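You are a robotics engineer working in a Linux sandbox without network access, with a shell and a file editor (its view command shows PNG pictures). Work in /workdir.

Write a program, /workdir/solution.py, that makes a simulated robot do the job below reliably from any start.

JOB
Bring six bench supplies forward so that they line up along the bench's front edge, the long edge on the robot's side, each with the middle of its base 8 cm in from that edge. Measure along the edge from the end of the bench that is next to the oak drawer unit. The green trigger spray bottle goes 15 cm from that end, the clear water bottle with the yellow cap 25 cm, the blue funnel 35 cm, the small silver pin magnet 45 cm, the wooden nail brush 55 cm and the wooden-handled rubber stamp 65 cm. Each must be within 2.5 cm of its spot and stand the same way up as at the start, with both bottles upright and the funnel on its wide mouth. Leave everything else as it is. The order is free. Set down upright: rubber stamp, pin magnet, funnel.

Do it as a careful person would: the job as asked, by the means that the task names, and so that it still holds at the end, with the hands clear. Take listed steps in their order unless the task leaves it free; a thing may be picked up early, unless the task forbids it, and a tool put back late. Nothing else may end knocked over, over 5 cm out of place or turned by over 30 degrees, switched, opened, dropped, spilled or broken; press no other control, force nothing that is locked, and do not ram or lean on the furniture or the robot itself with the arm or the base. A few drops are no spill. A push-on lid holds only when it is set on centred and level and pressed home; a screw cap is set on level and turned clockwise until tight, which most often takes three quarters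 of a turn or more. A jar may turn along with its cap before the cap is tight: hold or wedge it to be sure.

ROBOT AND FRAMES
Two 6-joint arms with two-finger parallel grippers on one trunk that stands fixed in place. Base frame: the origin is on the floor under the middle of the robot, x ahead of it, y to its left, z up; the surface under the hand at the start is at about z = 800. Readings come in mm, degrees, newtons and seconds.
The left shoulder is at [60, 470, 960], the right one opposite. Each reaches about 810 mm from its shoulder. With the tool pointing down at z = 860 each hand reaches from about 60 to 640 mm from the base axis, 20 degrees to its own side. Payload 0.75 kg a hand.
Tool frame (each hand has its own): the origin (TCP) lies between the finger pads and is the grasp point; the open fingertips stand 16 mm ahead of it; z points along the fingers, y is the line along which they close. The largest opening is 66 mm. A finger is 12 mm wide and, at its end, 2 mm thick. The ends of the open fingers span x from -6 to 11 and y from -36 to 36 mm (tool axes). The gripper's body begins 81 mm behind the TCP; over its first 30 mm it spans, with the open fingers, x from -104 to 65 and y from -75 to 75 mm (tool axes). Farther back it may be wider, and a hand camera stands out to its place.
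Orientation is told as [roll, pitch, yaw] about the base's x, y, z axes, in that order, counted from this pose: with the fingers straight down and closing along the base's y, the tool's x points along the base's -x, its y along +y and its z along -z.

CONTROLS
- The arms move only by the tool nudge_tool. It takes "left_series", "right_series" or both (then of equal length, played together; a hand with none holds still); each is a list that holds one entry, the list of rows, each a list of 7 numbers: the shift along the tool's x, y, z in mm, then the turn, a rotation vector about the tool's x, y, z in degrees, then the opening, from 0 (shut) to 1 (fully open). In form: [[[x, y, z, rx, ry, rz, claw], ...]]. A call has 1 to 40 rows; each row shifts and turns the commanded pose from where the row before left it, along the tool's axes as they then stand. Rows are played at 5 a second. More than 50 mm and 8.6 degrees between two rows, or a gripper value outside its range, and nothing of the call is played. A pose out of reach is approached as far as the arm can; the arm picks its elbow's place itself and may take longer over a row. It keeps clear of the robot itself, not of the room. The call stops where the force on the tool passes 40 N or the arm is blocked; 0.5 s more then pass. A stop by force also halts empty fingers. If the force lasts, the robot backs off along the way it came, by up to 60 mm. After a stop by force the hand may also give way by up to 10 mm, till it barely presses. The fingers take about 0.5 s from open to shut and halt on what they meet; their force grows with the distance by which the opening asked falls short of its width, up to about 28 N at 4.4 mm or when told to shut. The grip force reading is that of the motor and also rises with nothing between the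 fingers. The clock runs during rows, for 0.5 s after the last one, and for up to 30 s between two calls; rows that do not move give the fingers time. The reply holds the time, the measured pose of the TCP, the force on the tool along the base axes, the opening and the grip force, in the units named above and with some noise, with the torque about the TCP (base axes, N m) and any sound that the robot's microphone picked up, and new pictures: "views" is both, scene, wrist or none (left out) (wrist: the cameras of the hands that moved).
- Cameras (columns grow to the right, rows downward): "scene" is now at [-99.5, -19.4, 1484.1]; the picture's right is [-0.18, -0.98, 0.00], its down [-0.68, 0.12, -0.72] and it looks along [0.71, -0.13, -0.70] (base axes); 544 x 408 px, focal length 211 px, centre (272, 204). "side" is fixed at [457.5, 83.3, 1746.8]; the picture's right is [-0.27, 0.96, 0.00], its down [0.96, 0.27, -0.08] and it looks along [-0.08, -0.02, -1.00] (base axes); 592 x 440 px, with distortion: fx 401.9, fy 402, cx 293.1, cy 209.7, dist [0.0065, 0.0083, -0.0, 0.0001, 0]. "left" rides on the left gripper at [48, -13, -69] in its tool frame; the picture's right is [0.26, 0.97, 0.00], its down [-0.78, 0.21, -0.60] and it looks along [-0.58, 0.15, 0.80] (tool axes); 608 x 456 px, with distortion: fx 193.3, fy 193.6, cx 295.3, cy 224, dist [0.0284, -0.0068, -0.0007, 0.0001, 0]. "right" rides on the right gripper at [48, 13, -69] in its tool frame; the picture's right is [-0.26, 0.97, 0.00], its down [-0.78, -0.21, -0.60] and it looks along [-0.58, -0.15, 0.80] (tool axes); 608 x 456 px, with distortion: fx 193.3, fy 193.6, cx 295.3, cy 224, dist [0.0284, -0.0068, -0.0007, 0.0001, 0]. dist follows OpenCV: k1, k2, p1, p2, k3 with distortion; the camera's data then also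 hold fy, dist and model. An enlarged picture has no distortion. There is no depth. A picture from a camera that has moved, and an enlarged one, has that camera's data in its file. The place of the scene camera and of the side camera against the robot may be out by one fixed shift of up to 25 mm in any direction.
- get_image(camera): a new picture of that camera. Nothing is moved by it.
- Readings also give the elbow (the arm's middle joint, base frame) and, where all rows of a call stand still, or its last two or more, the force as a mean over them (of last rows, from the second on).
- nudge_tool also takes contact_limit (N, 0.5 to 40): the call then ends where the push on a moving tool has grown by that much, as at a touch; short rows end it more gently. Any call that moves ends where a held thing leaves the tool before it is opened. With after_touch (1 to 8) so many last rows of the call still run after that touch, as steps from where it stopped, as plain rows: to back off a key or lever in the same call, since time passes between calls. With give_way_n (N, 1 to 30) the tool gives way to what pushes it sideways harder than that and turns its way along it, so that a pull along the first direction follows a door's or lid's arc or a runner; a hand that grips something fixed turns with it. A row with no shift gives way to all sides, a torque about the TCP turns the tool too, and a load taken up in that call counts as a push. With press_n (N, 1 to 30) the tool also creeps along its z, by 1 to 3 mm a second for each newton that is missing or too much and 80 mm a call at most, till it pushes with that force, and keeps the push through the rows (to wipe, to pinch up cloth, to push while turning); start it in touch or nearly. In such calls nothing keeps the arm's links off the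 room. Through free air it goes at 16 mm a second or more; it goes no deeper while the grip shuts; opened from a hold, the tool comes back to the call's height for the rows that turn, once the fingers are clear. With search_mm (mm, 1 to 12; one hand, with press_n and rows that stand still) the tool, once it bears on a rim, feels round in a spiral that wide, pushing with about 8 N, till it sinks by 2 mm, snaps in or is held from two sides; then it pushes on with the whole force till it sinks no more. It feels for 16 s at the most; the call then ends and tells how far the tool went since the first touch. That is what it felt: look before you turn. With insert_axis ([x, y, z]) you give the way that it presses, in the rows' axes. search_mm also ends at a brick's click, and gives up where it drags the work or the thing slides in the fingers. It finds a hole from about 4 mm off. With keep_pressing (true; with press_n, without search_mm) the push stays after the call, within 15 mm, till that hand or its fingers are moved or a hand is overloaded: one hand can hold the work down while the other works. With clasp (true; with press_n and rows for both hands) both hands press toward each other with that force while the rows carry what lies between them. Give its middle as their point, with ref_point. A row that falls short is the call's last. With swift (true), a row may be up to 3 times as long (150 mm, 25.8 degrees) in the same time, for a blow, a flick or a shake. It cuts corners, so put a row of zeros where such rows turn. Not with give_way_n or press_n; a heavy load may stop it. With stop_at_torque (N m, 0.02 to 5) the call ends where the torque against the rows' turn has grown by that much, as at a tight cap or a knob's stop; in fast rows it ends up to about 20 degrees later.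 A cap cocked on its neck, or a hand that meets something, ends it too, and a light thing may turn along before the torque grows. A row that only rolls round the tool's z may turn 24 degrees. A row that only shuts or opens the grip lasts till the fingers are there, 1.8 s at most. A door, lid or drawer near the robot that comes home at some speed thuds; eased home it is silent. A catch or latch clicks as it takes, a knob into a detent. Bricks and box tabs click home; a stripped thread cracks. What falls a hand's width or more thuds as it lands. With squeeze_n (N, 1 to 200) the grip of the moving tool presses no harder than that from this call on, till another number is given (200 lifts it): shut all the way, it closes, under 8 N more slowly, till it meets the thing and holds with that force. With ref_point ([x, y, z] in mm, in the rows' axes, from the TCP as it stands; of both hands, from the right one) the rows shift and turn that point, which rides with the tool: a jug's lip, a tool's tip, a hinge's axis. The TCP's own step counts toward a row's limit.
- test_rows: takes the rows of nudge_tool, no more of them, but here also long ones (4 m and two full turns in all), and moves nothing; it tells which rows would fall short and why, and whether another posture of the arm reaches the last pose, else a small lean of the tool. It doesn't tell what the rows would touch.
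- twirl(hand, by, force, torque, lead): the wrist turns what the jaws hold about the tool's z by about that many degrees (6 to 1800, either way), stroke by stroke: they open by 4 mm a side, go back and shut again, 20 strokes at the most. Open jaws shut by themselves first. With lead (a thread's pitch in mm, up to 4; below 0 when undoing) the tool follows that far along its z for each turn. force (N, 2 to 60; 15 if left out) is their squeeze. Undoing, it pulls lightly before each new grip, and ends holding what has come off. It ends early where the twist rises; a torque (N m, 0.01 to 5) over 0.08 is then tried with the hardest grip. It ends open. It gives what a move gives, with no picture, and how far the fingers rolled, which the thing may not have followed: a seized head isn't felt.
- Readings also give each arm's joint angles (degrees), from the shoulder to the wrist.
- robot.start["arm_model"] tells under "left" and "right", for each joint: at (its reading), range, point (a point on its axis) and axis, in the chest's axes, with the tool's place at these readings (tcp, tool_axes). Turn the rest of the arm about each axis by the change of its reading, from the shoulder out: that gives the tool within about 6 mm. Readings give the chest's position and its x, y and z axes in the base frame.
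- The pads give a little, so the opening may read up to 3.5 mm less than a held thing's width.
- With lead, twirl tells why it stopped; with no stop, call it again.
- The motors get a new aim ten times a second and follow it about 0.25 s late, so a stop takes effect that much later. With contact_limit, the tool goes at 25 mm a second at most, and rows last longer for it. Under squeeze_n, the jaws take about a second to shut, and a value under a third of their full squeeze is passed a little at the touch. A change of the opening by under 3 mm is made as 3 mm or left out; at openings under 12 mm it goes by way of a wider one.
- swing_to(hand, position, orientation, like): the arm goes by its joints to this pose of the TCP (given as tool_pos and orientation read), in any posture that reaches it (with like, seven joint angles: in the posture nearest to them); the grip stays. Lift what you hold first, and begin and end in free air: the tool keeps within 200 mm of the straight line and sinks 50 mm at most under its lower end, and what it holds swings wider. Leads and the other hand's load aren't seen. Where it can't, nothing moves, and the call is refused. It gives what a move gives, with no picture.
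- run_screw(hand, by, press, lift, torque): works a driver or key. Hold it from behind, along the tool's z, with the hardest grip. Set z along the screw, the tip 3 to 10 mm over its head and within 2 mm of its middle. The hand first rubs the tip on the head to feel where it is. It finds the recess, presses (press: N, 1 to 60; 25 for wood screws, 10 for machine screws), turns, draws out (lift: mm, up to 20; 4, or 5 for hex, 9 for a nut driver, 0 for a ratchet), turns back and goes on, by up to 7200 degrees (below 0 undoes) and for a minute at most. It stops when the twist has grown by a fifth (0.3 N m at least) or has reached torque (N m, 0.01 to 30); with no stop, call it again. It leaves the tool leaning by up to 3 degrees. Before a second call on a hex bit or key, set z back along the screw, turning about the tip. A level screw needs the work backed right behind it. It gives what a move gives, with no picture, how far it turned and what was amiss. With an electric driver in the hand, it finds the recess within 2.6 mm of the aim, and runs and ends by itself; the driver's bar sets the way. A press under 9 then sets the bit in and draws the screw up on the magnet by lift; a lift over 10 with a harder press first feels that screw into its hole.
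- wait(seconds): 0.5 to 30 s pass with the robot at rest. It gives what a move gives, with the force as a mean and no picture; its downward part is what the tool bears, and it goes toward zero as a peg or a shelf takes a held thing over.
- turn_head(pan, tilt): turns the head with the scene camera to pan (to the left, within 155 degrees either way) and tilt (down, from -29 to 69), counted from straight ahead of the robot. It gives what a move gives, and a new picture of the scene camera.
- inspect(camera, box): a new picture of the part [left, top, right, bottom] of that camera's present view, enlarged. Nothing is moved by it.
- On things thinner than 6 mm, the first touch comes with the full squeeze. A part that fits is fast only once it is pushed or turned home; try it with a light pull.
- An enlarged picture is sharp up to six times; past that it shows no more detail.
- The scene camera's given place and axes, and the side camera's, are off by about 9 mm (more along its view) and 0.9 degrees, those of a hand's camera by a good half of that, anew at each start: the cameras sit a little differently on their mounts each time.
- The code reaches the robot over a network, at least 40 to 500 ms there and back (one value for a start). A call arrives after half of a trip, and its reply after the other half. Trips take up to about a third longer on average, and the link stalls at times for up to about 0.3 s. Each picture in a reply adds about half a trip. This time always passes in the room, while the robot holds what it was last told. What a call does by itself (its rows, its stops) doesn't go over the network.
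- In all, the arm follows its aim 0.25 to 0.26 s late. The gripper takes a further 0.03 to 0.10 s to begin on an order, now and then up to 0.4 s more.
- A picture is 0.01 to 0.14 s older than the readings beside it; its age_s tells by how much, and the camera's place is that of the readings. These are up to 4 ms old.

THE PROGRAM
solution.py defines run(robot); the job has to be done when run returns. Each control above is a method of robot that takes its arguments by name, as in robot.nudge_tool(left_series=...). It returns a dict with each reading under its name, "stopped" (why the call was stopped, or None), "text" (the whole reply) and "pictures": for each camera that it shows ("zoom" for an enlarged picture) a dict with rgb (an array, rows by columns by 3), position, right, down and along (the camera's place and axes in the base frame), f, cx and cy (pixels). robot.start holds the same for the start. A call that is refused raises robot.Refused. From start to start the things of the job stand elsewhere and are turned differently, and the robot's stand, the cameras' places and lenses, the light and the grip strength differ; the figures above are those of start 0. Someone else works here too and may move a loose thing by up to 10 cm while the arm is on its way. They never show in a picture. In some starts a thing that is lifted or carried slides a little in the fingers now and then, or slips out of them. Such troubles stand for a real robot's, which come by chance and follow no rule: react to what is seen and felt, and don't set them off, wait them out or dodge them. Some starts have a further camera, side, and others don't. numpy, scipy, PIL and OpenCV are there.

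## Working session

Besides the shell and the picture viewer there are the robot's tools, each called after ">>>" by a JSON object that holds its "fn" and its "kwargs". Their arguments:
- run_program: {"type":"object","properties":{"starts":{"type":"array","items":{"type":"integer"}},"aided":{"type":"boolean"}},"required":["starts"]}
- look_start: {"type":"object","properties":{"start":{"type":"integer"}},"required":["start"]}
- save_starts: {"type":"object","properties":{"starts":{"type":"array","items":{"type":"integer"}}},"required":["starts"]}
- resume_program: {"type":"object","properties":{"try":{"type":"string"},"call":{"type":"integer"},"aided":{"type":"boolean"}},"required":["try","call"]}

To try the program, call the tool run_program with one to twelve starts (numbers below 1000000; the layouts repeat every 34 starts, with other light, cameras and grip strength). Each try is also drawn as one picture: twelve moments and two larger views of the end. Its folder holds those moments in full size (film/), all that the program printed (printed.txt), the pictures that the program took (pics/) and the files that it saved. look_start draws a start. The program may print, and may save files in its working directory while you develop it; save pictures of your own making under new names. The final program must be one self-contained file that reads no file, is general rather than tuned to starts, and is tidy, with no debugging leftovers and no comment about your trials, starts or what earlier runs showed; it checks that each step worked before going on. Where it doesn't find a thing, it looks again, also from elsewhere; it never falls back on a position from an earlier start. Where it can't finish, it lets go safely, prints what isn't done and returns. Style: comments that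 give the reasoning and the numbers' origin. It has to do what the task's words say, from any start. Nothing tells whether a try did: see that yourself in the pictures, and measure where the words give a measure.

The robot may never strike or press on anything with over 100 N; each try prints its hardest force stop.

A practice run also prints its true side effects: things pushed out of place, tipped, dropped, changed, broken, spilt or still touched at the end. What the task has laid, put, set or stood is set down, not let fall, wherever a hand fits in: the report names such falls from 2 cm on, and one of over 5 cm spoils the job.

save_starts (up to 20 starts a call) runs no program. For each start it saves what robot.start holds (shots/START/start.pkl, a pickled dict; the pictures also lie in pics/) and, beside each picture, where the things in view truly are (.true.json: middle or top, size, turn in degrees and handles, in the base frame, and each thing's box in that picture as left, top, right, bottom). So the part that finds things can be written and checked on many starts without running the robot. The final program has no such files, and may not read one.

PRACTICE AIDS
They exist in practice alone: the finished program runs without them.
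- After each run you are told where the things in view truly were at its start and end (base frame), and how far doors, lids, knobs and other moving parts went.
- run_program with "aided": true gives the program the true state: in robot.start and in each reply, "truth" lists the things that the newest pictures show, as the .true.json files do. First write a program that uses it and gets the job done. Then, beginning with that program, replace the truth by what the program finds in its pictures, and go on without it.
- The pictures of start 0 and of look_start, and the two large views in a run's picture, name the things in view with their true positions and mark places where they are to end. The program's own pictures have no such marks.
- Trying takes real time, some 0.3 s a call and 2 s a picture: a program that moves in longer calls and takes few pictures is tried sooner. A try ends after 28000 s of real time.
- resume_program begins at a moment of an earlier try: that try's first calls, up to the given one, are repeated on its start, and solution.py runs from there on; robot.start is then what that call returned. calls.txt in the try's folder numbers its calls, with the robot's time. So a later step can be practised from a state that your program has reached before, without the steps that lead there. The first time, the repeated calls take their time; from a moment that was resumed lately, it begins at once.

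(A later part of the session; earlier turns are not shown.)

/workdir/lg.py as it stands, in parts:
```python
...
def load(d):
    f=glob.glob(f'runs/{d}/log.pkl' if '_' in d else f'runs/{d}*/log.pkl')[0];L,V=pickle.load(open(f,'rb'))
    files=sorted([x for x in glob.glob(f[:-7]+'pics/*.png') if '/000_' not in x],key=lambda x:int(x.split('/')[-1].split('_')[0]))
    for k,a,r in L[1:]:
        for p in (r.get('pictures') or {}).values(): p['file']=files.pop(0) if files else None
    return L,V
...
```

```bash
cd /workdir && wc -l src/*.py && cat src/p4.py
```

```text
   76 src/dev.py
   28 src/drop.py
   26 src/drop2.py
  226 src/p0.py
  434 src/p1.py
  308 src/p2.py
  305 src/p3.py
  319 src/p4.py
 1722 total


# ------------------------------------------------------------------ the job

# Corners of the room in which the arms can work, with the height of a bottle at its far side.
WORKROOM = np.array([(190, -440, TOP), (190, 520, TOP), (780, 560, TOP), (780, -420, TOP),
                     (720, -330, TOP + 230), (720, 150, TOP + 230)])
# Poses of the left hand, above the bottles, from which its camera overlooks the bench.
OUTLOOKS = np.array([(400, 210, 1105, -30, 25), (540, 380, 1105, -35, 35), (430, 40, 1105, -20, 35)], float)
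ALLOWED = 25.0          # from the task
GOOD_ENOUGH = 17.0      # leaves room for twice the map's error of about 4 mm
MOST_MOVES, MOST_FAILURES = 25, 6       # in all, and for one thing


class Job:
    def __init__(self, robot):
        self.robot = robot
        self.arms = [Arm(robot, "left"), Arm(robot, "right")]
        self.bench, self.things, self.clutter = None, {}, np.zeros((1, 3))
        self.unseen = list(KINDS)       # not shown standing by the last survey, nor by a look since
        self.bare = {}          # for each thing, the share of its place that then looked like bare bench
        self.failures = {kind: [] for kind in KINDS}        # the grips of moves that were given up
        self.plain = None       # the head camera's whole view, at the place that the robot tells
        self.head = None        # that camera in the map

    # -------------------------------------------------------------- the head's map

    def bodies(self, *without):
        return [self.bench] + [thing for thing in self.things.values() if thing not in without]

    def head_view(self, zoom):
        """An enlarged view of the arms' workroom, from tiles that overlap by 4 pixels."""
        size = self.plain.size
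        pixels = self.plain.project(WORKROOM)[0].clip(0, size)
        tile, low = size // zoom, pixels.min(0)
        counts = np.ceil((pixels.max(0) - low - 4) / (tile - 4)).clip(1).astype(int)
        low = np.minimum(low, size - 4 - counts * (tile - 4)).clip(0).astype(int)
        corners = [low + (tile - 4) * step for step in np.ndindex(*counts)]
        replies = [self.robot.inspect(camera="scene", box=np.r_[corner, corner + tile].tolist()) for corner in corners]
        return View(stitch([reply["pictures"]["zoom"] for reply in replies]), self.head)

    def first_survey(self):
        """Makes the map.  Every spot is measured from the bench's edges, so both have to be sure."""
        for pan in (5, -15, 25):
            picture = self.robot.turn_head(pan=pan, tilt=48)["pictures"]["scene"]
            self.plain, self.head = View(picture, camera_of(picture)), camera_of(picture)
            view = self.head_view(4)
            self.bench = find_bench(view)
            things = find_all(view, self.bench) if self.bench else {}
            if self.bench and edges_agree(view, self.bench):
                self.things = things
                return self.survey(view)
        raise Trouble("the bench's corner by the drawer unit was not found")

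    def search(self, view):
        """Looks all over a picture for the things that are not accounted for."""
        known = [thing for kind, thing in self.things.items() if kind not in self.unseen]
        found = find_things(view, self.bench, self.unseen, known)
        self.things.update(found)
        self.unseen = [kind for kind in self.unseen if kind not in found]

    def survey(self, view=None):
        """Brings the map up to date, with both arms at rest."""
        view = view or self.head_view(4)
        self.unseen = list(KINDS)
        for kind, thing in list(self.things.items()):
            seen, earned = refit(view, self.bodies(thing), thing, 14, spread([6, 6, 0], [0, 0, 10]))
            if earned > 0.45:       # a known place needs less credit than a new find
                self.things[kind] = seen
                self.unseen.remove(kind)
            elif filling(view, self.bodies(), thing)[1] > 0.5:      # gone, not merely hidden
                del self.things[kind]
        self.search(view)
        self.bare = {kind: filling(view, self.bodies(), thing)[1] for kind, thing in self.things.items()}
        self.clutter = find_clutter(view, self.bench, self.bodies()[1:])

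    def check_still(self):
        """Raises Trouble if bare bench shows where a thing stood.  An arm can only hide it."""
        view = self.head_view(2)
        for kind, thing in self.things.items():
            if filling(view, self.bodies(), thing)[1] > self.bare.get(kind, 1) + 0.4:
                raise Trouble(f"the {kind.name} has been moved")

    # -------------------------------------------------------------- the hands' cameras

    def find_held(self, arm, picture, riders):
        """Finds how the thing sits in the fingers: first whether it has slid down, then finely."""
        self.check_grip(arm)
        tool = arm.tool
        arm.held = arm.gripped.copy()
        arm.held.p -= UP @ tool.R * sunk(View(picture, tool, arm.mount, riders), self.bodies(), tool.carry(arm.held))
        arm.gripped = arm.held.copy()
        view = View(picture, arm.mount, riders=[arm.mount.own_axes(rider) for rider in riders])
        fit([(view, [arm.held])], {arm.held: spread([3, 1, 3], [1.5, 4, 3])}, (12, 8, 5, 3))

    def look(self, arm, target=None, first=False):
        """Finds the hand in the map, and with it the target or the thing held.  Returns the view."""
        picture = arm.picture()
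        riders = fingers(arm.width)
        if arm.held:
            self.find_held(arm, picture, riders)
            riders.append(arm.held)
        doubt = arm.misreading.come_to(arm.q)
        believed, bodies = arm.tool, [body.copy() for body in self.bodies(target)] + ([target] if target else [])
        view = View(picture, arm.tool, arm.mount, riders)
        tool, camera = view.carrier, view.camera
        # At the first look the picture may be shifted and rolled by up to three deviations.
        trials = []
        for roll in np.arange(-9, 10, 3) if first else (0,):
            twist = turn(camera.R[:, 2] * np.radians(roll))
            tool.p, tool.R = camera.p + twist @ (believed.p - camera.p), twist @ believed.R
            trials.append((*best_shift(view, outline(view, bodies), 45 if first else 18), tool.p, tool.R))
        shift, _, tool.p, tool.R = max(trials, key=lambda trial: trial[1])
        loose = {body: spread([3, 3, 0], [0, 0, 4]) for body in bodies[1:]}
        remaining = fit([(view, bodies)], {tool: doubt, **loose}, (14, 10, 7, 5, 3, 3), shift, {tool: believed})
        if target:
            # Someone may have pushed it a little; it is followed if it clearly fits better there.
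            earned = credit(view, bodies[:-1], target)
            moved, better = refit(view, bodies[:-1], target, 40, STANDING)
            if better > max(earned + 0.2, 0.5):
                target.p, target.R = moved.p, moved.R
            elif earned < 0.1 or (earned < 0.3 and filling(view, bodies, target)[0] < 0.4):
                raise Trouble(f"the {target.kind.name} is not where it was")
        arm.misreading.learn(tool.offset_from(believed), remaining[tool])
        return view

    def overlook(self, arm, outlook, first=False):
        """Looks over the bench from above, also for things that the head has not found."""
        def look_over():
            arm.anchor()
            arm.go(outlook * [1, arm.outward, 1, arm.outward, 1], 30)
            self.search(self.look(arm, first=first))
        self.attempt(arm, look_over)
        self.insist(arm, lambda: arm.go(arm.rest, 30))

    # -------------------------------------------------------------- one move

    def check_grip(self, arm):
        """The pads give by up to 3.5 mm; a grip a little off the planned height adds some more."""
        kind = arm.held.kind
        if not 0.5 * kind.width < arm.width < kind.width + 8:
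            raise Trouble(f"the fingers do not hold the {kind.name} as planned ({arm.width:.0f} mm)")

    def take(self, move):
        """Brings the open fingers round the thing and shuts them."""
        arm, thing, kind = move.arm, move.thing, move.thing.kind
        arm.anchor()
        arm.open_to(kind.opening)
        descent = max(np.flatnonzero(move.way_in[:, 2] > ABOVE_ALL - 15).max(), 1)
        arm.follow(move.way_in[:descent + 1], 30)
        self.check_still()      # while the hand is still above everything
        if descent + 1 < len(move.way_in):
            arm.follow(move.way_in[descent:], 20)
        # The nearer the hand comes, the better its camera tells the rest of the way.
        for distance, within in ((BACK_OFF, 5), (35, 3), (0, 1.5)):
            for _ in range(3):
                arm.go(backed_off(np.r_[thing.p + UP * kind.height, move.grip[3:]], distance), 8)
                arm.settle(within)
                self.look(arm, thing)
                arm.pose = backed_off(np.r_[thing.p + UP * kind.height, move.grip[3:]], distance)
                if arm.miss() < 2 * within + 2:
                    break
            arm.settle(within)
        arm.open_to(0, squeeze_n=kind.squeeze)
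        # Closing has centred the thing between the fingers, and turned a flat one into line.
        thing.R = about(2, askew(thing, arm.pose[3])) @ thing.R
        arm.held = arm.tool.own_axes(self.things.pop(kind))
        arm.held.p[1] -= arm.held.place(UP * kind.height)[1]
        arm.gripped = arm.held.copy()
        self.check_grip(arm)

    def bring(self, move):
        """Lifts the thing and carries it till its base hangs level, just over its place."""
        arm, kind = move.arm, move.thing.kind
        arm.go(np.r_[arm.pose[:2], move.way_over[0, 2:]], 8)
        arm.settle(4)
        self.look(arm)
        if (arm.tool.R @ arm.held.place(UP * kind.height))[2] < -7:       # half a light thing's clearance
            raise Trouble(f"the {kind.name} has slid in the fingers")
        self.check_still()
        arm.follow(move.way_over, 18)
        for _ in range(3):
            arm.settle(3)
            self.look(arm)
            # A thing that has swung in the fingers is tilted back, unless that is within the fit's noise.
            swung = np.degrees(np.arcsin(arm.tool.carry(arm.held).R[:, 2] @ about(2, arm.pose[3])[:, 0]))
            arm.pose[4] += swung * (abs(swung) > 4)
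            arm.pose[:3] = move.place + UP * kind.clearance - axes_of(arm.pose) @ arm.held.p
            if arm.miss() < 6 and abs(swung) <= 4:
                break
            arm.go(arm.pose, 8)
        arm.settle(2)
        self.check_grip(arm)

    def set_down(self, arm):
        """Lowers the thing held till the bench takes it over, so that the soft arm stays behind.

        In free air the hand stays within 4 mm of a short step down and 12 mm of a long one.
        """
        level = arm.tool.p[2] - (arm.tool.carry(arm.held).points[:, 2].min() - TOP)
        for above in (8, -4, -7, -10, -13):
            arm.go(np.r_[arm.pose[:2], level + above, arm.pose[3:]], 6 if above > 0 else 3, learn=False)
            behind, arm.pose[2] = arm.tool.p[2] - arm.pose[2], arm.tool.p[2]
            if behind > (12 if above > 0 else 4):
                break
            if above > 0:
                arm.settle(2)
        if behind > 8:      # it has touched early: take the push back before the fingers open
            arm.drive(arm.q[None], learn=False)
        if arm.laden:       # a bottle comes free more gently from a light grip than from the hardest
            arm.open_to(0, squeeze_n=5)

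    def check_free(self, arm, bottle):
        """Opens the fingers and sees that a bottle stays between them, within 9 of its 15 mm of play.

        A cap that clings to one finger would be lifted with it.  The bench bears the bottle, so that
        finger slides off if it goes back and down by the cap's radius of 16 mm.
        """
        arm.open_to(arm.opening, squeeze_n=200)
        view = View(arm.picture(), arm.tool, arm.mount, fingers(arm.width))
        seen = refit(view, self.bodies(self.things[bottle.kind]), bottle, 45, spread(10, 3))[0]
        if abs(arm.tool.own_axes(seen).place(UP * bottle.kind.height)[1]) > 9:
            print(f"Setback: the {bottle.kind.name} has followed a finger.")
            arm.go(arm.pose - np.r_[about(2, arm.pose[3]) @ [16, 0, 16], 0, 0], 5, learn=False)

    def let_go(self, arm):
        """Enters the thing in the map where it now stands; the fingers open before the arm withdraws."""
        thing = arm.tool.carry(arm.held)
        self.things[thing.kind] = Body([*thing.p[:2], TOP], about(2, thing.yaw), kind=thing.kind)
        arm.held, arm.opening = None, thing.kind.opening
        if thing.kind.heavy and arm.width > 3:
            self.attempt(arm, lambda: self.check_free(arm, thing))

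    def withdraw(self, arm):
        arm.open_to(arm.opening, squeeze_n=200)
        if arm.pose[2] < ABOVE_ALL - 15:
            arm.go(backed_off(arm.pose, BACK_OFF), 10)
        arm.follow(free_route(arm, arm.pose, arm.rest, arm.opening, cloud(self.things.values()))[1], 28)

    def attempt(self, arm, *steps):
        """Does steps till one fails; tells whether all have worked."""
        try:
            for step in steps:
                step()
            return True
        except (Trouble, self.robot.Refused) as trouble:
            print(f"Setback: {trouble}.")
            arm.pose = arm.true_pose()
            return False

    def insist(self, arm, way_to_rest):
        """Nothing can go on while an arm is in the way, so its way to its rest is tried thrice."""
        if not any(self.attempt(arm, way_to_rest) for _ in range(3)):
            raise Trouble(f"the {arm.side} arm cannot get to its rest")

    def clear(self, arm):
        """Sets down what the hand holds, wherever that is, and brings the arm to its rest."""
        if arm.held:
            for _ in range(3):
                if arm.width < 3 or self.attempt(arm, lambda: self.set_down(arm)):
                    break
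            self.let_go(arm)
        self.insist(arm, lambda: self.withdraw(arm))

    def carry_out(self, move):
        if not self.attempt(move.arm, lambda: self.take(move), lambda: self.bring(move)):
            self.failures[move.thing.kind].append(move.grip)
        self.clear(move.arm)

    # -------------------------------------------------------------- the whole

    def off_spot(self, thing):
        return np.linalg.norm(self.bench.own_axes(thing).p[:2] - [EDGE_IN, thing.kind.along])

    def unfinished(self):
        return [thing for thing in self.things.values() if self.off_spot(thing) > GOOD_ENOUGH]

    def raise_arm(self, arm):
        """Up first, above the bottles; the hand leans meanwhile, so that the arm need not stretch."""
        x, y, z, heading, tilt = arm.pose
        arm.go(np.array([x, y, max(z, ABOVE_ALL), heading, max(tilt, 25)]), 15)
        arm.go(arm.rest, 30)

    def work(self):
        """Moves one thing at a time, each time from a fresh map, till none is left or none can be."""
        for arm in self.arms:
            self.insist(arm, lambda: self.raise_arm(arm))
            arm.find_mount()
        self.first_survey()
        for arm in self.arms:
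            self.overlook(arm, OUTLOOKS[0], first=True)
        outlooks = [(arm, outlook) for outlook in OUTLOOKS[::-1] for arm in self.arms]
        for _ in range(MOST_MOVES):
            wanted = [thing for thing in self.unfinished() if len(self.failures[thing.kind]) < MOST_FAILURES]
            planner = Planner(self.arms, self.bench, list(self.things.values()), wanted, self.clutter, self.failures)
            move = planner.next_move()
            if move:
                self.carry_out(move)
                self.survey()
            elif self.unseen and outlooks:
                self.overlook(*outlooks.pop(0))
            else:
                break

    def report(self):
        for kind in KINDS:
            if kind in self.unseen or kind not in self.things:
                print(f"Not done: the {kind.name} is not seen standing on the bench.")
            elif self.off_spot(self.things[kind]) > ALLOWED:
                print(f"Not done: the {kind.name} is {self.off_spot(self.things[kind]):.0f} mm from its spot.")


def run(robot):
    job = Job(robot)
    try:
        job.work()
    except (Trouble, robot.Refused) as trouble:
        print(f"Stopped: {trouble}.")
    job.report()
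```

```bash
cd /workdir && cat build.py && cat src/dev.py && cat src/p2.py
```

```text
import sys,glob
s=''.join(open(f).read() for f in sorted(glob.glob('src/p[0-9].py')))
open('lib.py','w').write(s)
if len(sys.argv)>1: open('solution.py','w').write(s+(open('src/dev.py').read() if sys.argv[1]=='dev' else ''))


# ================================================================== development hooks
import pickle, time, traceback
_LOG, _TXT, _TRUTH = [], [], {}
_TN = {'trigger spray bottle':'spray bottle','water bottle':'water bottle','funnel':'funnel','nail brush':'nail brush','rubber stamp':'rubber stamp','steel pin magnet':'pin magnet'}
np.set_printoptions(precision=1, suppress=True, linewidth=200)
def _say(*a):
    _TXT.append(' '.join(str(x) for x in a))
    with open(_OUT, 'a') as f: f.write(_TXT[-1] + '\n')
_OUT = 'dev.txt'
def _slim(r):
    r = dict(r); r.pop('arm_model', None)
    if r.get('pictures'):
        r['pictures'] = {k: dict(p, rgb=None) for k, p in r['pictures'].items()}
    return r
class _Spy:
    def __init__(s, robot): s.robot, s.start, s.Refused = robot, robot.start, robot.Refused; _LOG.append(('start', {}, _slim(robot.start))); s.t = 0
    def __getattr__(s, name):
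        def call(**kw):
            r = getattr(s.robot, name)(**kw); _LOG.append((name, kw, _slim(r))); s.t = r.get('time', s.t)
            for t in r.get('truth') or []: _TRUTH[_TN.get(t['name'], t['name'])] = t
            if r.get('stopped') or 'out of reach' in r['text'] or 'sound' in r['text']: _say('!! call', len(_LOG) - 1, r.get('stopped'), [l for l in r['text'].split('\n') if 'reach' in l or 'sound' in l])
            return r
        return call
def _wrap(cls, name, after=None, before=None):
    f = getattr(cls, name)
    def g(self, *a, **k):
        st = before(self, *a, **k) if before else None
        try: out = f(self, *a, **k)
        except Trouble as e: _say('   TROUBLE in', name, e); raise
        if after: after(self, st, out, *a, **k)
        return out
    setattr(cls, name, g)
def _true(name):
    t, b = _TRUTH.get(name), _TRUTH.get('laminate bench')
    if t and b: return np.array(t['centre'][:2]) + about(2, t['yaw'])[:2, 0] * {'funnel': -10, 'spray bottle': 9.5}.get(name, 0) - np.array(b['centre'][:2]) + [540, 1100]
def _surveyed(job, st, out, *a):
    txt = []
    for k in KINDS:
        t = job.things.get(k)
        if t is None: txt.append(k.name[:5] + ' MISSING'); continue
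        l = job.bench.own_axes(t).p[:2]; tr = _true(k.name)
        txt.append('%s %s%s' % (k.name[:5], l.round().astype(int), '' if tr is None else ' e%s' % (l - tr).round().astype(int)))
    _say('survey@%d' % (len(_LOG) - 1), ' '.join(txt), 'clutter', len(job.clutter))
def _looked(job, st, view, arm, target=None, first=False):
    d = arm.tool.offset_from(st[0]); T = target or None
    bs = job.bodies(); sh = [agreement(view, bs, b) for b in bs]
    _say('  look@%d' % (len(_LOG) - 1), arm.side[0], 'd', d[:3], np.degrees(d[3:]), 'agree', ' '.join('%.1f' % s if n > 10 else '-' for s, n in sh),
         ('target d%s cr%.2f' % ((T.p - st[1])[:2], credit(view, job.bodies(T), T))) if T else '',
         ('held d%s lean%.1f z%.1f w%.1f true %s' % (arm.held.p - st[1], arm.tool.carry(arm.held).lean, arm.tool.carry(arm.held).p[2] - TOP, arm.width, _held(job, arm))) if arm.held else '')
    _VIEWS.append((len(_LOG) - 1, view.carrier.p, view.carrier.R, arm.mount.p, arm.mount.R, arm.width, [(b.kind and b.kind.name, b.p, b.R) for b in bs], arm.held and (arm.held.kind.name, arm.held.p, arm.held.R), arm.q))
def _held(job, arm):
    n = arm.held.kind.name; t = _TRUTH.get(n)
    if t and _true(n) is not None: return 'e%s z%.1f lean%s' % (job.bench.own_axes(arm.tool.carry(arm.held)).p[:2] - _true(n), t['foot_top_z'][0] - TOP, t['tilt'])
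_VIEWS = []
_wrap(Job, 'survey', _surveyed)
_wrap(Job, 'look', _looked, lambda job, arm, target=None, first=False: (arm.tool, (target or arm.held or ORIGIN).p.copy()))
_wrap(Job, 'carry_out', None, lambda job, m: _say('MOVE@%d t%.0f' % (len(_LOG) - 1, job.robot.t), m.thing.kind.name, m.arm.side, m.grip, '->', m.way_over[-1], 'cost %.1f' % m.cost))
_wrap(Job, 'take', lambda job, st, out, m: _say('  gripped w', m.arm.width, 'miss', m.arm.tool.p - m.arm.pose[:3]))
_wrap(Job, 'set_down', lambda job, st, out, arm: _say('  down@%d' % (len(_LOG) - 1), 'z %.1f' % (arm.tool.carry(arm.held).points[:, 2].min() - TOP), 'calls', len(_LOG) - st), lambda job, arm: len(_LOG))
_wrap(Arm, 'find_mount', lambda arm, st, out: _say('mount', arm.side, arm.mount.offset_from(st) * [1, 1, 1, 57, 57, 57]), lambda arm: arm.mount.copy())
_wrap(Arm, 'settle', lambda arm, st, out, w: _say('     settle %.1f: %.1f -> %.1f in %d' % (w, st[0], arm.miss(), len(_LOG) - st[1])) if len(_LOG) > st[1] else None, lambda arm, w: (arm.miss(), len(_LOG)))
_DRIVES = []
_wrap(Arm, 'drive', lambda arm, st, out, path, learn=True: out and _DRIVES.append((len(_LOG) - 1, arm.side, st, path, arm.q, joints_for(arm.shoulder, arm.command.p, arm.command.R)[0], arm.sense.copy(), arm.held and arm.held.kind.name, learn)), lambda arm, *a, **k: arm.q)
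_run = run
def run(robot):
    import resource
    try: resource.setrlimit(resource.RLIMIT_DATA, (1500 << 20,) * 2)
    except Exception as e: _say('no limit', e)
    spy = _Spy(robot); t0 = time.time()
    try: _run(spy)
    except Exception: _say(traceback.format_exc()); print(traceback.format_exc()[-400:])
    finally:
        _say('END t', spy.t, 'calls', len(_LOG), 'real %.0f' % (time.time() - t0), 'rss', resource.getrusage(0).ru_maxrss >> 10)
        pickle.dump((_LOG, _VIEWS), open('log.pkl', 'wb')); pickle.dump(_DRIVES, open('drives.pkl', 'wb'))


# ------------------------------------------------------------------ the arms
# A pose of a hand is (x, y, z, heading, tilt) in the map: the fingers lean forward from straight
# down by the tilt, toward the heading, and always close along a level line.

# The links, as the robot's arm model gives them; the upper arm is cranked by 60 mm.
UPPER, CRANK, FORE, HAND = np.hypot(300, 60), np.degrees(np.arctan2(60, 300)), 300.0, 200.0
FULL_OPENING = 66.0
STRETCHED = 440.0       # from the shoulder to the wrist: beyond this the elbow's lever shrinks fast
BACKWARD, FORWARD, STILL = range(3)     # how a joint has last turned


def axes_of(poses):
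    return about(2, poses[..., 3]) @ about(1, 180 - poses[..., 4])


def polar(shoulder, poses):
    """Poses as the arm has them: the wrist's bearing and reach, z, the heading from that bearing, the tilt."""
    x, y = np.moveaxis((poses[..., :3] - HAND * axes_of(poses)[..., 2] - shoulder)[..., :2], -1, 0)
    bearing = np.degrees(np.arctan2(y, x))
    return np.stack([bearing, np.hypot(x, y), poses[..., 2], poses[..., 3] - bearing, poses[..., 4]], -1)


def from_polar(shoulder, places):
    poses = places + places[..., :1] * np.eye(5)[3]
    wrist = shoulder + about(2, places[..., 0])[..., 0] * places[..., 1:2]
    poses[..., :2] = (wrist + HAND * axes_of(poses)[..., 2])[..., :2]
    return poses


def chain(shoulder, q):
    """The tool's place and axes at joint angles q, and a point and the axis of each joint."""
    q = np.moveaxis(q, -1, 0)
    swing = about(2, q[0])
    elbow = shoulder + UPPER * (swing @ about(1, q[1] + CRANK))[..., 2]
    fore = swing @ about(1, q[1] + q[2])
    wrist = elbow + FORE * fore[..., 2]
    rolled = fore @ about(2, q[3])
    R = rolled @ about(1, q[4]) @ about(2, q[5])
    points = np.stack(np.broadcast_arrays(shoulder, shoulder, elbow, wrist, wrist, wrist), -2)
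    axes = np.stack([swing[..., 2], swing[..., 1], swing[..., 1], fore[..., 2], rolled[..., 1], R[..., 2]], -2)
    return wrist + HAND * R[..., 2], R, points, axes


def reach_of(q):
    """How far the wrist is out from the shoulder, seen from above."""
    return UPPER * np.sin(np.radians(q[..., 1] + CRANK)) + FORE * np.sin(np.radians(q[..., 1] + q[..., 2]))


def joints_for(shoulder, p, R):
    """The joint angles (elbow up) for poses of the tool, and the wrist's way from the shoulder."""
    wrist = p - HAND * R[..., 2] - shoulder
    stretch = np.linalg.norm(wrist, axis=-1)
    d = np.clip(stretch, 50, UPPER + FORE - 1)
    swing = np.degrees(np.arctan2(wrist[..., 1], wrist[..., 0]))
    line = np.degrees(np.arccos(wrist[..., 2] / stretch))
    upper = line - np.degrees(np.arccos((UPPER ** 2 + d ** 2 - FORE ** 2) / (2 * UPPER * d))) - CRANK
    fore = line + np.degrees(np.arccos((FORE ** 2 + d ** 2 - UPPER ** 2) / (2 * FORE * d)))
    M = flip(about(2, swing) @ about(1, fore)) @ R
    hand = np.degrees([np.arctan2(M[..., 1, 2], M[..., 0, 2]), np.arccos(np.clip(M[..., 2, 2], -1, 1)),
                       np.arctan2(M[..., 2, 1], -M[..., 2, 0])])
    return np.stack([swing, upper, fore - upper, *hand], -1), stretch


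class Misreading:
    """A Kalman filter for how far a hand truly lies from where its motors are read.

    Its state is an offset of each joint, of the tool on its wrist and of the map against the
    base, and a rest that belongs to the posture of the last look and fades away from it.  The
    deviations follow the robot's description: some millimetres, and 2 to 6 degrees.
    """

    REST = spread(3, 0.7)

    def __init__(self, shoulder):
        self.shoulder, self.last, self.state = shoulder, np.zeros(6), np.zeros(24)
        self.covariance = block_diag(np.eye(6) * np.radians(1.5) ** 2, spread(3, 3), spread(12, 0.7), self.REST)

    def likeness(self, q):
        return np.exp(-np.linalg.norm(q - self.last, axis=-1) / 80)

    def effects(self, q):
        """The shift and turn of the tool for each entry of the state."""
        p, R, points, axes = chain(self.shoulder, q)
        H = np.zeros(p.shape[:-1] + (6, 24))
        H[..., :3, :6], H[..., 3:, :6] = flip(np.cross(axes, p[..., None, :] - points)), flip(axes)
        H[..., :3, 6:9] = H[..., 3:, 9:12] = R
        H[..., 12:18] = np.eye(6)
        H[..., :3, 15:18] = flip(np.cross(np.eye(3), p[..., None, :] - [450, 0, TOP]))
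        H[..., 18:] = np.eye(6) * self.likeness(q)[..., None, None]
        return H

    def error(self, q):
        e = self.effects(q) @ self.state
        return e[..., :3], turn(e[..., 3:])

    def come_to(self, q):
        """Moves the rest to the posture q; returns the covariance of the tool's pose there."""
        kept = self.likeness(q)
        fade = np.r_[np.ones(18), np.full(6, kept)]
        self.last, self.state = q, self.state * fade
        self.covariance = self.covariance * np.outer(fade, fade)
        self.covariance[18:, 18:] += (1 - kept ** 2) * self.REST + spread(0.7, 0.15)
        H = self.effects(q)
        return H @ self.covariance @ H.T

    def learn(self, correction, remaining):
        """Takes in a fit that began with the covariance from come_to."""
        H = self.effects(self.last)
        before = H @ self.covariance @ H.T
        gain = self.covariance @ H.T @ np.linalg.inv(before)
        self.state = self.state + gain @ correction
        self.covariance = self.covariance - gain @ (before - remaining) @ gain.T


class Arm:
    """Moves one hand to poses of the map, in spite of soft joints and misread poses."""

    def __init__(self, robot, side):
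        self.robot, self.side, self.outward = robot, side, 1 if side == "left" else -1
        self.shoulder = np.array([60.0, 470.0 * self.outward, 960.0])
        self.misreading = Misreading(self.shoulder)
        self.read(robot.start)
        self.sense, self.more_lag = np.full(6, BACKWARD), np.zeros((3, 6))
        self.command = self.as_read(robot.start)        # a guess till anchor() is called
        self.opening = FULL_OPENING
        # Up to this reach of the wrist, raising a bottle by the shoulder reads as less than 40 N.
        self.lifts_to = 505.0
        self.pose = np.r_[self.as_read(robot.start).p, 0, 0]
        self.mount = self.as_read(robot.start).own_axes(camera_of(robot.start["pictures"][side]))
        # Out here the arm hides nothing from the head, and its camera faces the wall.
        self.rest = np.array([430, 440 * self.outward, 1180, -8 * self.outward, 58.0])
        self.held = None        # the thing in the fingers, in the tool's axes
        self.gripped = None     # the same as the fingers closed on it, and as far as it has slid since

    def as_read(self, reply):
        R = Rotation.from_euler("xyz", reply[self.side + "_orientation"], degrees=True).as_matrix()
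        return Body(reply[self.side + "_tool_pos"], R * [-1, 1, -1])

    def read(self, reply):
        tool = self.as_read(reply)
        self.q, self.stretch = joints_for(self.shoulder, tool.p, tool.R)
        self.width, self.angles = reply[self.side + "_width"], reply[self.side + "_joint angles"]

    def anchor(self):
        """Commands the present pose outright; rows only change the command, and stops upset it."""
        self.sense[:], self.more_lag[:] = STILL, 0
        command = Body(*chain(self.shoulder, self.q - self.lag(self.q))[:2])
        angles = Rotation.from_matrix(command.R * [-1, 1, -1]).as_euler("xyz", degrees=True)
        with contextlib.suppress(self.robot.Refused):       # the old command then still holds
            self.read(self.robot.swing_to(hand=self.side, position=command.p.tolist(), orientation=angles.tolist(),
                                          like=[float(angle) for angle in self.angles]))
            self.command = command

    @property
    def tool(self):
        """Where the tool is believed to be."""
        p, R = chain(self.shoulder, self.q)[:2]
        shift, twist = self.misreading.error(self.q)
        return Body(p + shift, twist @ R)

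    def true_pose(self):
        tool = self.tool
        heading = np.degrees(np.arctan2(-tool.R[0, 1], tool.R[1, 1]))
        tilt = np.degrees(np.arctan2(about(2, heading)[:, 0] @ tool.R[:, 2], -tool.R[2, 2]))
        return np.r_[tool.p, self.pose[3] + wrap(heading - self.pose[3]), tilt]

    def joints(self, poses, rounds=3):
        """The readings at which the tool truly has these poses, and the wrist's stretch."""
        p, R = poses[..., :3], axes_of(poses)
        q, stretch = joints_for(self.shoulder, p, R)
        for _ in range(rounds):
            shift, twist = self.misreading.error(q)
            q, stretch = joints_for(self.shoulder, p - shift, flip(twist) @ R)
        return q, stretch

    def reaches(self, poses):
        return reach_of(self.joints(poses, 1)[0])

    def play(self, rows, views="none", **options):
        """Plays rows of shifts and turns, 40 to a call; raises Stopped if they are cut short."""
        for first in range(0, len(rows), 40):
            series = [[*map(float, row), self.opening / FULL_OPENING] for row in rows[first:first + 40]]
            reply = self.robot.nudge_tool(**{self.side + "_series": [series]}, views=views, **options)
            self.read(reply)
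            if reply["stopped"] or "out of reach" in reply["text"]:
                self.command = self.as_read(reply)      # the robot goes on from about there
                why = (reply["stopped"] or "a pose is out of reach").split(";")[0]
                raise Stopped(f"the {self.side} arm did not finish its move ({why})")
        return reply

    @property
    def laden(self):
        return self.held is not None and self.held.kind.heavy

    def lag(self, q):
        """Reading less command of each joint, in degrees, after it has turned as self.sense tells.

        Friction stops a joint short and the weight pulls it down, the shoulder the more the
        farther the arm reaches out.  The numbers are this arm's usual ones, backward and forward;
        a joint that is to stand still is commanded halfway between.
        """
        reach, load = reach_of(q) / 500, float(self.laden)
        backward = np.array([0.15, (2.3 + 0.8 * load) * reach, 0.9 + 0.3 * load, 0.1, 0.35, 0.15])
        forward = np.array([-0.1, (0.8 + 0.9 * load) * reach - 0.95, -0.15 + 0.3 * load, -0.1, -0.15, -0.15])
        return (np.array([backward, forward, (backward + forward) / 2]) + self.more_lag)[self.sense, np.arange(6)]

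    def spare_shoulder(self, path):
        """The same heights without raising the shoulder, where that takes the hand only a little farther out.

        Far out, a shoulder that bears a bottle sticks, and its effort reads as a push on the tool
        that stops the robot.  With the forearm about level, the elbow's lever is its length.
        """
        spared = np.maximum.accumulate(np.maximum(path[:, 1], self.q[1])) - path[:, 1]
        reach = reach_of(self.q)
        if not self.laden or reach < self.lifts_to or spared.max() > 4:      # 4 degrees are 13 mm
            return path
        R = chain(self.shoulder, path)[1]
        wrist = chain(self.shoulder, path + np.outer(spared, [0, 1, -reach / FORE, 0, 0, 0]))[2][:, 3]
        return joints_for(self.shoulder, wrist + HAND * R[..., 2], R)[0]

    def drive(self, path, learn=True):
        """Runs through joint readings, one a row, with each joint's command ahead by its lag.

        Returns False if friction has stopped the arm: when it is nearly straight, the joints have
        so little lever along it that their friction alone can read as the robot's limit of 40 N.
        """
        self.more_lag *= np.exp(-abs(path[-1] - self.q).max() / 30)    # it was learned for this posture
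        path = self.spare_shoulder(path)
        self.sense[1] = STILL       # only the shoulder has friction enough to stand safely within it
        rows = []
        for before, q in zip([self.q, *path], path):
            self.sense = np.where(abs(q - before) > 0.01, np.where(q > before, FORWARD, BACKWARD), self.sense)
            command = Body(*chain(self.shoulder, q - self.lag(q))[:2])
            step, self.command = self.command.own_axes(command), command
            twist = vector_of(step.R)       # a row may take 50 mm and 8.6 degrees
            n = 1 + int(max(np.linalg.norm(step.p) / 48, np.degrees(np.linalg.norm(twist)) / 8.3))
            rows += [[*(step.p @ turn(twist * k / n) / n), *np.degrees(twist / n)] for k in range(n)]
        try:
            self.play(rows + [np.zeros(6)])
        except Stopped as stop:
            if self.stretch < STRETCHED or "force" not in str(stop):
                raise
            if self.laden:      # this arm has more friction than usual: every stop shortens its lift
                self.lifts_to = max(min(self.lifts_to, reach_of(self.q)) - 10, STRETCHED)
            return False
        if learn:
            self.more_lag[self.sense, np.arange(6)] += self.q - path[-1]
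            self.more_lag = self.more_lag.clip(-2, 2)
        return True

    def timed(self, poses, pace):
        """Joint readings along poses, at most pace mm a row, with a gentle start and end."""
        q = self.joints(poses)[0]
        q += np.linspace(1, 0, len(q))[:, None] * (self.q - q[0])
        rows = np.maximum(np.linalg.norm(np.diff(poses[:, :3], axis=0), axis=1) / pace,
                          abs(np.diff(q, axis=0) * [1, 1.5, 1.5, 1, 1, 1]).max(1) / (1.5 + pace / 7))
        clock = np.r_[0, np.cumsum(rows + 1e-6)]
        speed = np.r_[0.3, 0.7, np.ones(max(int(clock[-1]) - 1, 0)), 0.7, 0.3]
        ticks = np.cumsum(speed) / speed.sum() * clock[-1]
        return np.array([np.interp(ticks, clock, joint) for joint in q.T]).T

    def follow(self, poses, pace, learn=True):
        """Goes through poses; stopped by friction, it sags, gets back onto its way and goes on."""
        self.pose = poses[-1].copy()
        for _ in range(3):
            if self.drive(self.timed(poses, pace), learn):
                return
            nearest = np.linalg.norm(poses[:, :3] - self.tool.p, axis=1).argmin()
            poses = np.vstack([self.true_pose(), poses[nearest:]])
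        raise Trouble(f"the {self.side} arm is stopped again and again")

    def go(self, pose, pace, learn=True):
        self.follow(np.linspace(self.pose, pose, 12), pace, learn)

    def goal(self):
        """The joint readings that come as near to the pose as the shoulder allows."""
        return self.spare_shoulder(self.joints(self.pose[None])[0])[0]

    def miss(self):
        return np.linalg.norm(chain(self.shoulder, self.goal())[0] - chain(self.shoulder, self.q)[0])

    def settle(self, within):
        """Nudges the joints that friction has left short till the tool is that near its pose."""
        for _ in range(5):
            gap = self.goal() - self.q
            if self.miss() < within and abs(gap[3:]).max() < 2:
                break
            levers = np.radians([550, 550, 450, 150, 200, 60])     # mm at the tool for a degree
            gap[abs(gap) * levers < within / 2.5] = 0
            if not self.drive(self.q + np.outer([0.5, 1], gap)):
                break

    def open_to(self, opening, **options):
        self.opening = opening
        self.play([np.zeros(6)] * 3, **options)

    def picture(self):
        return self.play([np.zeros(6)], "wrist")["pictures"][self.side]

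    def find_mount(self):
        """Corrects the camera's place on the hand by where it sees the fingers, open and shut."""
        scenes = []
        for opening in (0.0, FULL_OPENING / 2, FULL_OPENING):
            self.open_to(opening)
            scenes.append((View(self.picture(), self.mount), fingers(self.width)))
        fit(scenes, {self.mount: spread(4, 0.6)}, (30, 24, 18, 13, 9, 6, 4, 3, 3))
```

```bash
cd /workdir && ls runs/072_start10216/pics | tr '\n' ' '; echo; cut -c1-60 runs/072_start10211/calls.txt | awk 'NR>=95 && NR<=150' | tr '\n' ';'
```

```text
000_left.json 000_left.png 000_right.json 000_right.png 000_scene.json 000_scene.png 000_side.json 000_side.png 005_left.json 005_left.png 008_left.json 008_left.png 010_left.json 010_left.png 016_right.json 016_right.png 019_right.json 019_right.png 021_right.json 021_right.png 022_scene.json 022_scene.png 023_zoom.json 023_zoom.png 024_zoom.json 024_zoom.png 025_zoom.json 025_zoom.png 026_zoom.json 026_zoom.png 027_zoom.json 027_zoom.png 028_zoom.json 028_zoom.png 032_left.json 032_left.png 037_right.json 037_right.png 045_zoom.json 045_zoom.png 046_zoom.json 046_zoom.png 050_left.json 050_left.png 052_left.json 052_left.png 059_left.json 059_left.png 063_left.json 063_left.png 064_zoom.json 064_zoom.png 065_zoom.json 065_zoom.png 068_left.json 068_left.png 077_zoom.json 077_zoom.png 078_zoom.json 078_zoom.png 079_zoom.json 079_zoom.png 080_zoom.json 080_zoom.png 081_zoom.json 081_zoom.png 082_zoom.json 082_zoom.png 087_zoom.json 087_zoom.png 088_zoom.json 088_zoom.png 092_left.json 092_left.png 095_left.json 095_left.png 099_left.json 099_left.png 104_left.json 104_left.png 105_zoom.json 105_zoom.png 106_zoom.json 106_zoom.png 110_left.json 110_left.png 120_zoom.json 120_zoom.png 121_zoom.json 121_zoom.png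 122_zoom.json 122_zoom.png 123_zoom.json 123_zoom.png 124_zoom.json 124_zoom.png 125_zoom.json 125_zoom.png 130_zoom.json 130_zoom.png 131_zoom.json 131_zoom.png 133_right.json 133_right.png 135_right.json 135_right.png 140_right.json 140_right.png 147_zoom.json 147_zoom.png 148_zoom.json 148_zoom.png 149_zoom.json 149_zoom.png 150_zoom.json 150_zoom.png 151_zoom.json 151_zoom.png 152_zoom.json 152_zoom.png 157_zoom.json 157_zoom.png 158_zoom.json 158_zoom.png 160_right.json 160_right.png 163_right.json 163_right.png 165_right.json 165_right.png 168_right.json 168_right.png 169_zoom.json 169_zoom.png 170_zoom.json 170_zoom.png 174_right.json 174_right.png 180_right.json 180_right.png 185_zoom.json 185_zoom.png 186_zoom.json 186_zoom.png 187_zoom.json 187_zoom.png 188_zoom.json 188_zoom.png 189_zoom.json 189_zoom.png 190_zoom.json 190_zoom.png 195_zoom.json 195_zoom.png 196_zoom.json 196_zoom.png 199_left.json 199_left.png 205_left.json 205_left.png 210_left.json 210_left.png 213_left.json 213_left.png 215_zoom.json 215_zoom.png 216_zoom.json 216_zoom.png 221_left.json 221_left.png 229_zoom.json 229_zoom.png 230_zoom.json 230_zoom.png 231_zoom.json 231_zoom.png 233_zoom.json 233_zoom.png 234_zoom.json 234_zoom.png 235_zoom.json 235_zoom.png 240_zoom.json 240_zoom.png 241_zoom.json 241_zoom.png 243_right.json 243_right.png 246_right.json 246_right.png 255_right.json 255_right.png 259_right.json 259_right.png 260_zoom.json 260_zoom.png 261_zoom.json 261_zoom.png 263_right.json 263_right.png 270_right.json 270_right.png 274_zoom.json 274_zoom.png 275_zoom.json 275_zoom.png 276_zoom.json 276_zoom.png 277_zoom.json 277_zoom.png 278_zoom.json 278_zoom.png 279_zoom.json 279_zoom.png 284_zoom.json 284_zoom.png 285_zoom.json 285_zoom.png 287_left.json 287_left.png 289_left.json 289_left.png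 291_left.json 291_left.png 294_left.json 294_left.png 295_zoom.json 295_zoom.png 296_zoom.json 296_zoom.png 299_left.json 299_left.png 306_left.json 306_left.png 310_zoom.json 310_zoom.png 311_zoom.json 311_zoom.png 312_zoom.json 312_zoom.png 314_zoom.json 314_zoom.png 315_zoom.json 315_zoom.png 316_zoom.json 316_zoom.png 320_zoom.json 320_zoom.png 321_zoom.json 321_zoom.png 324_right.json 324_right.png 326_right.json 326_right.png 336_right.json 336_right.png 340_right.json 340_right.png 341_zoom.json 341_zoom.png 342_zoom.json 342_zoom.png 347_right.json 347_right.png 350_right.json 350_right.png 362_zoom.json 362_zoom.png 363_zoom.json 363_zoom.png 364_zoom.json 364_zoom.png 365_zoom.json 365_zoom.png 366_zoom.json 366_zoom.png 367_zoom.json 367_zoom.png 
95 158.3 s swing_to;96 159.6 s nudge_tool;97 163.7 s nudge_tool;98 163.9 s inspect;99 164.2 s inspect;100 166.0 s nudge_tool;101 166.9 s nudge_tool;102 169.7 s nudge_tool;103 170.6 s nudge_tool;104 172.2 s nudge_tool;105 174.4 s nudge_tool;106 175.7 s nudge_tool;107 177.0 s nudge_tool;108 177.9 s nudge_tool;109 179.6 s nudge_tool;110 181.9 s nudge_tool;111 182.8 s nudge_tool;112 183.3 s inspect;113 183.6 s inspect;114 189.5 s nudge_tool;115 190.8 s nudge_tool;116 192.0 s nudge_tool;117 192.9 s nudge_tool;118 194.5 s nudge_tool;119 196.8 s nudge_tool;120 199.1 s nudge_tool;121 200.4 s nudge_tool;122 201.9 s nudge_tool;123 202.8 s nudge_tool;124 204.2 s nudge_tool;125 207.3 s nudge_tool;126 210.5 s nudge_tool;127 210.7 s inspect;128 210.9 s inspect;129 211.2 s inspect;130 211.5 s inspect;131 211.7 s inspect;132 212.0 s inspect;133 215.5 s swing_to;134 217.0 s nudge_tool;135 221.2 s nudge_tool;136 221.4 s inspect;137 221.7 s inspect;138 225.1 s nudge_tool;139 226.7 s nudge_tool;140 228.0 s nudge_tool;141 228.9 s nudge_tool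;142 231.7 s nudge_tool;143 232.5 s nudge_tool;144 235.0 s nudge_tool;145 236.3 s nudge_tool;146 237.6 s nudge_tool;147 238.9 s nudge_tool;148 240.2 s nudge_tool;149 241.1 s nudge_tool;150 242.6 s nudge_tool;
```

```bash
cd /workdir && python3 build.py dev && md5sum solution.py
```

```text
0a77c08cf2fccd49efefb292d9095b7d  solution.py
```

>>> {"fn": "run_program", "kwargs": {"starts": [10216,10211]}}

```text
start 10216: the program ran to its end; ended at 522 s after 258 calls; force stops 0; side effects: none; picture: runs/073_start10216/film.png
truly, at the start (base frame, mm): nail brush middle [458.0, -42.0, 817.0], turned -90.0 degrees; laminate bench middle [810.0, 750.0, 400.0], turned -90.0 degrees; rubber stamp middle [468.0, 169.0, 839.0], turned -90.0 degrees; steel pin magnet middle [619.0, 243.0, 813.0], turned 104.0 degrees; trigger spray bottle middle [566.0, -227.0, 912.0], turned -90.0 degrees; water bottle middle [550.0, -10.0, 906.0], turned -90.0 degrees; funnel middle [650.0, 120.0, 862.0], turned -90.0 degrees; lid middle [550.0, -10.0, 1010.0], turned -90.0 degrees; spray bottle trigger middle [566.0, -196.0, 980.0], turned to -0.0 degrees (shut 0.0, open 20.0)
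truly, at the end (base frame, mm): nail brush middle [351.0, 201.0, 817.0], turned -135.0 degrees; laminate bench middle [810.0, 750.0, 400.0], turned -90.0 degrees; rubber stamp middle [354.0, 297.0, 839.0], turned -89.0 degrees; steel pin magnet middle [350.0, 100.0, 813.0], turned 113.0 degrees; trigger spray bottle middle [363.0, -204.0, 912.0], turned -160.0 degrees; water bottle middle [351.0, -100.0, 906.0], turned -93.0 degrees; funnel middle [357.0, -1.0, 862.0], turned -39.0 degrees; spray bottle trigger middle [392.0, -193.0, 980.0], turned to -0.0 degrees (shut 0.0, open 20.0); lid middle [351.0, -100.0, 1010.0], turned -93.0 degrees; big amethyst cluster middle [612.0, 527.0, 829.0], turned -90.0 degrees; pale amethyst middle [659.0, 509.0, 829.0], turned -90.0 degrees; long dark amethyst middle [655.0, 559.0, 824.0], turned -90.0 degrees
truly, parts that move: spray bottle trigger turns from 0 (shut) to 20 (open) degrees: -0 at the start, -0 to -0 on the way, -0 at the end

start 10211: the program ran to its end; ended at 407 s after 250 calls; force stops 0; side effects: none; picture: runs/073_start10211/film.png
truly, at the start (base frame, mm): nail brush middle [368.0, 43.0, 817.0], turned -90.0 degrees; laminate bench middle [810.0, 750.0, 400.0], turned -90.0 degrees; rubber stamp middle [462.0, 409.0, 839.0], turned -90.0 degrees; steel pin magnet middle [630.0, 241.0, 813.0], turned -155.0 degrees; trigger spray bottle middle [528.0, -136.0, 912.0], turned -90.0 degrees; water bottle middle [550.0, -10.0, 906.0], turned -90.0 degrees; funnel middle [635.0, 126.0, 862.0], turned 90.0 degrees; spray bottle trigger middle [528.0, -105.0, 980.0], turned to -0.0 degrees (shut 0.0, open 20.0); lid middle [550.0, -10.0, 1010.0], turned -90.0 degrees
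truly, at the end (base frame, mm): nail brush middle [349.0, 197.0, 817.0], turned -90.0 degrees; laminate bench middle [810.0, 750.0, 400.0], turned -90.0 degrees; rubber stamp middle [351.0, 297.0, 839.0], turned -90.0 degrees; steel pin magnet middle [351.0, 102.0, 813.0], turned 175.0 degrees; trigger spray bottle middle [354.0, -201.0, 912.0], turned -130.0 degrees; water bottle middle [349.0, -103.0, 906.0], turned -50.0 degrees; funnel middle [345.0, 10.0, 862.0], turned 130.0 degrees; spray bottle trigger middle [374.0, -177.0, 980.0], turned to -0.0 degrees (shut 0.0, open 20.0); lid middle [349.0, -103.0, 1010.0], turned -50.0 degrees; big amethyst cluster middle [612.0, 527.0, 829.0], turned -90.0 degrees; pale amethyst middle [659.0, 509.0, 829.0], turned -90.0 degrees; long dark amethyst middle [655.0, 559.0, 824.0], turned -90.0 degrees
truly, parts that move: spray bottle trigger turns from 0 (shut) to 20 (open) degrees: -0 at the start, -0 to -0 on the way, -0 at the end
```

```bash
cd /workdir && cat > solution.py <<'E'
def run(robot):
    print(robot.start.get("stopped"))
    print("\n".join(l for l in robot.start["text"].split("\n") if not l.startswith(("left", "chest", "head")))[:900])
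E
python3 - <<'E'
import json,glob
for f in sorted(glob.glob('/workdir/runs/072_start10216/pics/*_right.json')):
    d=json.load(open(f)); print(f[-14:], [round(x) for x in d['position']], d.get('time'))
E
```

```text
000_right.json [288, -98, 1088] None
016_right.json [343, -444, 1178] None
019_right.json [343, -444, 1178] None
021_right.json [343, -444, 1178] None
037_right.json [331, -235, 1146] None
133_right.json [531, -380, 1084] None
135_right.json [535, -343, 1044] None
140_right.json [538, -316, 1017] None
160_right.json [515, -345, 1113] None
163_right.json [520, -325, 1073] None
165_right.json [526, -308, 1044] None
168_right.json [525, -308, 1079] None
174_right.json [281, -247, 1079] None
180_right.json [286, -245, 1049] None
243_right.json [432, -93, 1083] None
246_right.json [459, -73, 1050] None
255_right.json [479, -55, 1019] None
259_right.json [479, -55, 1050] None
263_right.json [417, -10, 1053] None
270_right.json [414, -8, 1017] None
324_right.json [514, -199, 899] None
326_right.json [497, -171, 863] None
336_right.json [482, -148, 833] None
340_right.json [484, -147, 949] None
347_right.json [287, 141, 939] None
350_right.json [285, 144, 850] None
```

>>> {"fn": "resume_program", "kwargs": {"try": "072_start10216", "call": 116}}

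```text
start 10216: the program ran to its end; ended at 230 s after 0 calls; force stops 0; side effects: none; picture: runs/074_start10216/film.png
truly, at the start (base frame, mm): nail brush middle [458.0, -42.0, 817.0], turned -90.0 degrees; laminate bench middle [810.0, 750.0, 400.0], turned -90.0 degrees; rubber stamp middle [468.0, 169.0, 839.0], turned -90.0 degrees; steel pin magnet middle [619.0, 243.0, 813.0], turned 104.0 degrees; trigger spray bottle middle [566.0, -227.0, 912.0], turned -90.0 degrees; water bottle middle [550.0, -10.0, 906.0], turned -90.0 degrees; funnel middle [650.0, 120.0, 862.0], turned -90.0 degrees; lid middle [550.0, -10.0, 1010.0], turned -90.0 degrees; spray bottle trigger middle [566.0, -196.0, 980.0], turned to -0.0 degrees (shut 0.0, open 20.0)
truly, at the end (base frame, mm): nail brush middle [458.0, -42.0, 817.0], turned -90.0 degrees; laminate bench middle [810.0, 750.0, 400.0], turned -90.0 degrees; rubber stamp middle [355.0, 296.0, 839.0], turned -90.0 degrees; steel pin magnet middle [351.0, 99.0, 813.0], turned 114.0 degrees; trigger spray bottle middle [566.0, -230.0, 912.0], turned -100.0 degrees; water bottle middle [550.0, -10.0, 906.0], turned -90.0 degrees; funnel middle [650.0, 120.0, 862.0], turned -90.0 degrees; spray bottle trigger middle [572.0, -200.0, 980.0], turned to -0.0 degrees (shut 0.0, open 20.0); lid middle [550.0, -10.0, 1010.0], turned -90.0 degrees; measuring jug middle [750.0, -220.0, 872.0], turned -90.0 degrees; big amethyst cluster middle [612.0, 527.0, 829.0], turned -90.0 degrees; pale amethyst middle [659.0, 509.0, 829.0], turned -90.0 degrees; long dark amethyst middle [655.0, 559.0, 824.0], turned -90.0 degrees
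truly, parts that move: spray bottle trigger turns from 0 (shut) to 20 (open) degrees: -0 at the start, -0 to -0 on the way, -0 at the end
stopped in row 7 (right hand): the held thing left the tool; the commanded pose is now the measured one
time: 229.9
right_tool_pos: [565.1, -234.5, 1052.6]
right_orientation: [-3.1, -50.3, 83.4]
right_wrist_force: [7.3, 0.7, 2.3]
right_wrist_torque: [-0.1, 0.19, 0.2]
right_width: 0.0
right_grip_force: 18.3
right_joint angles: [10.0, 26.0, 0.0, 68.5, 49.5, 71.3, -82.6]
right_elbow: [241.9, -438.1, 1204.1]
right joints allow a turn about the tool's z of: [250.0, -90.0]
stopped in row 7 (right hand): the held thing left the tool; the commanded pose is now the measured one
```

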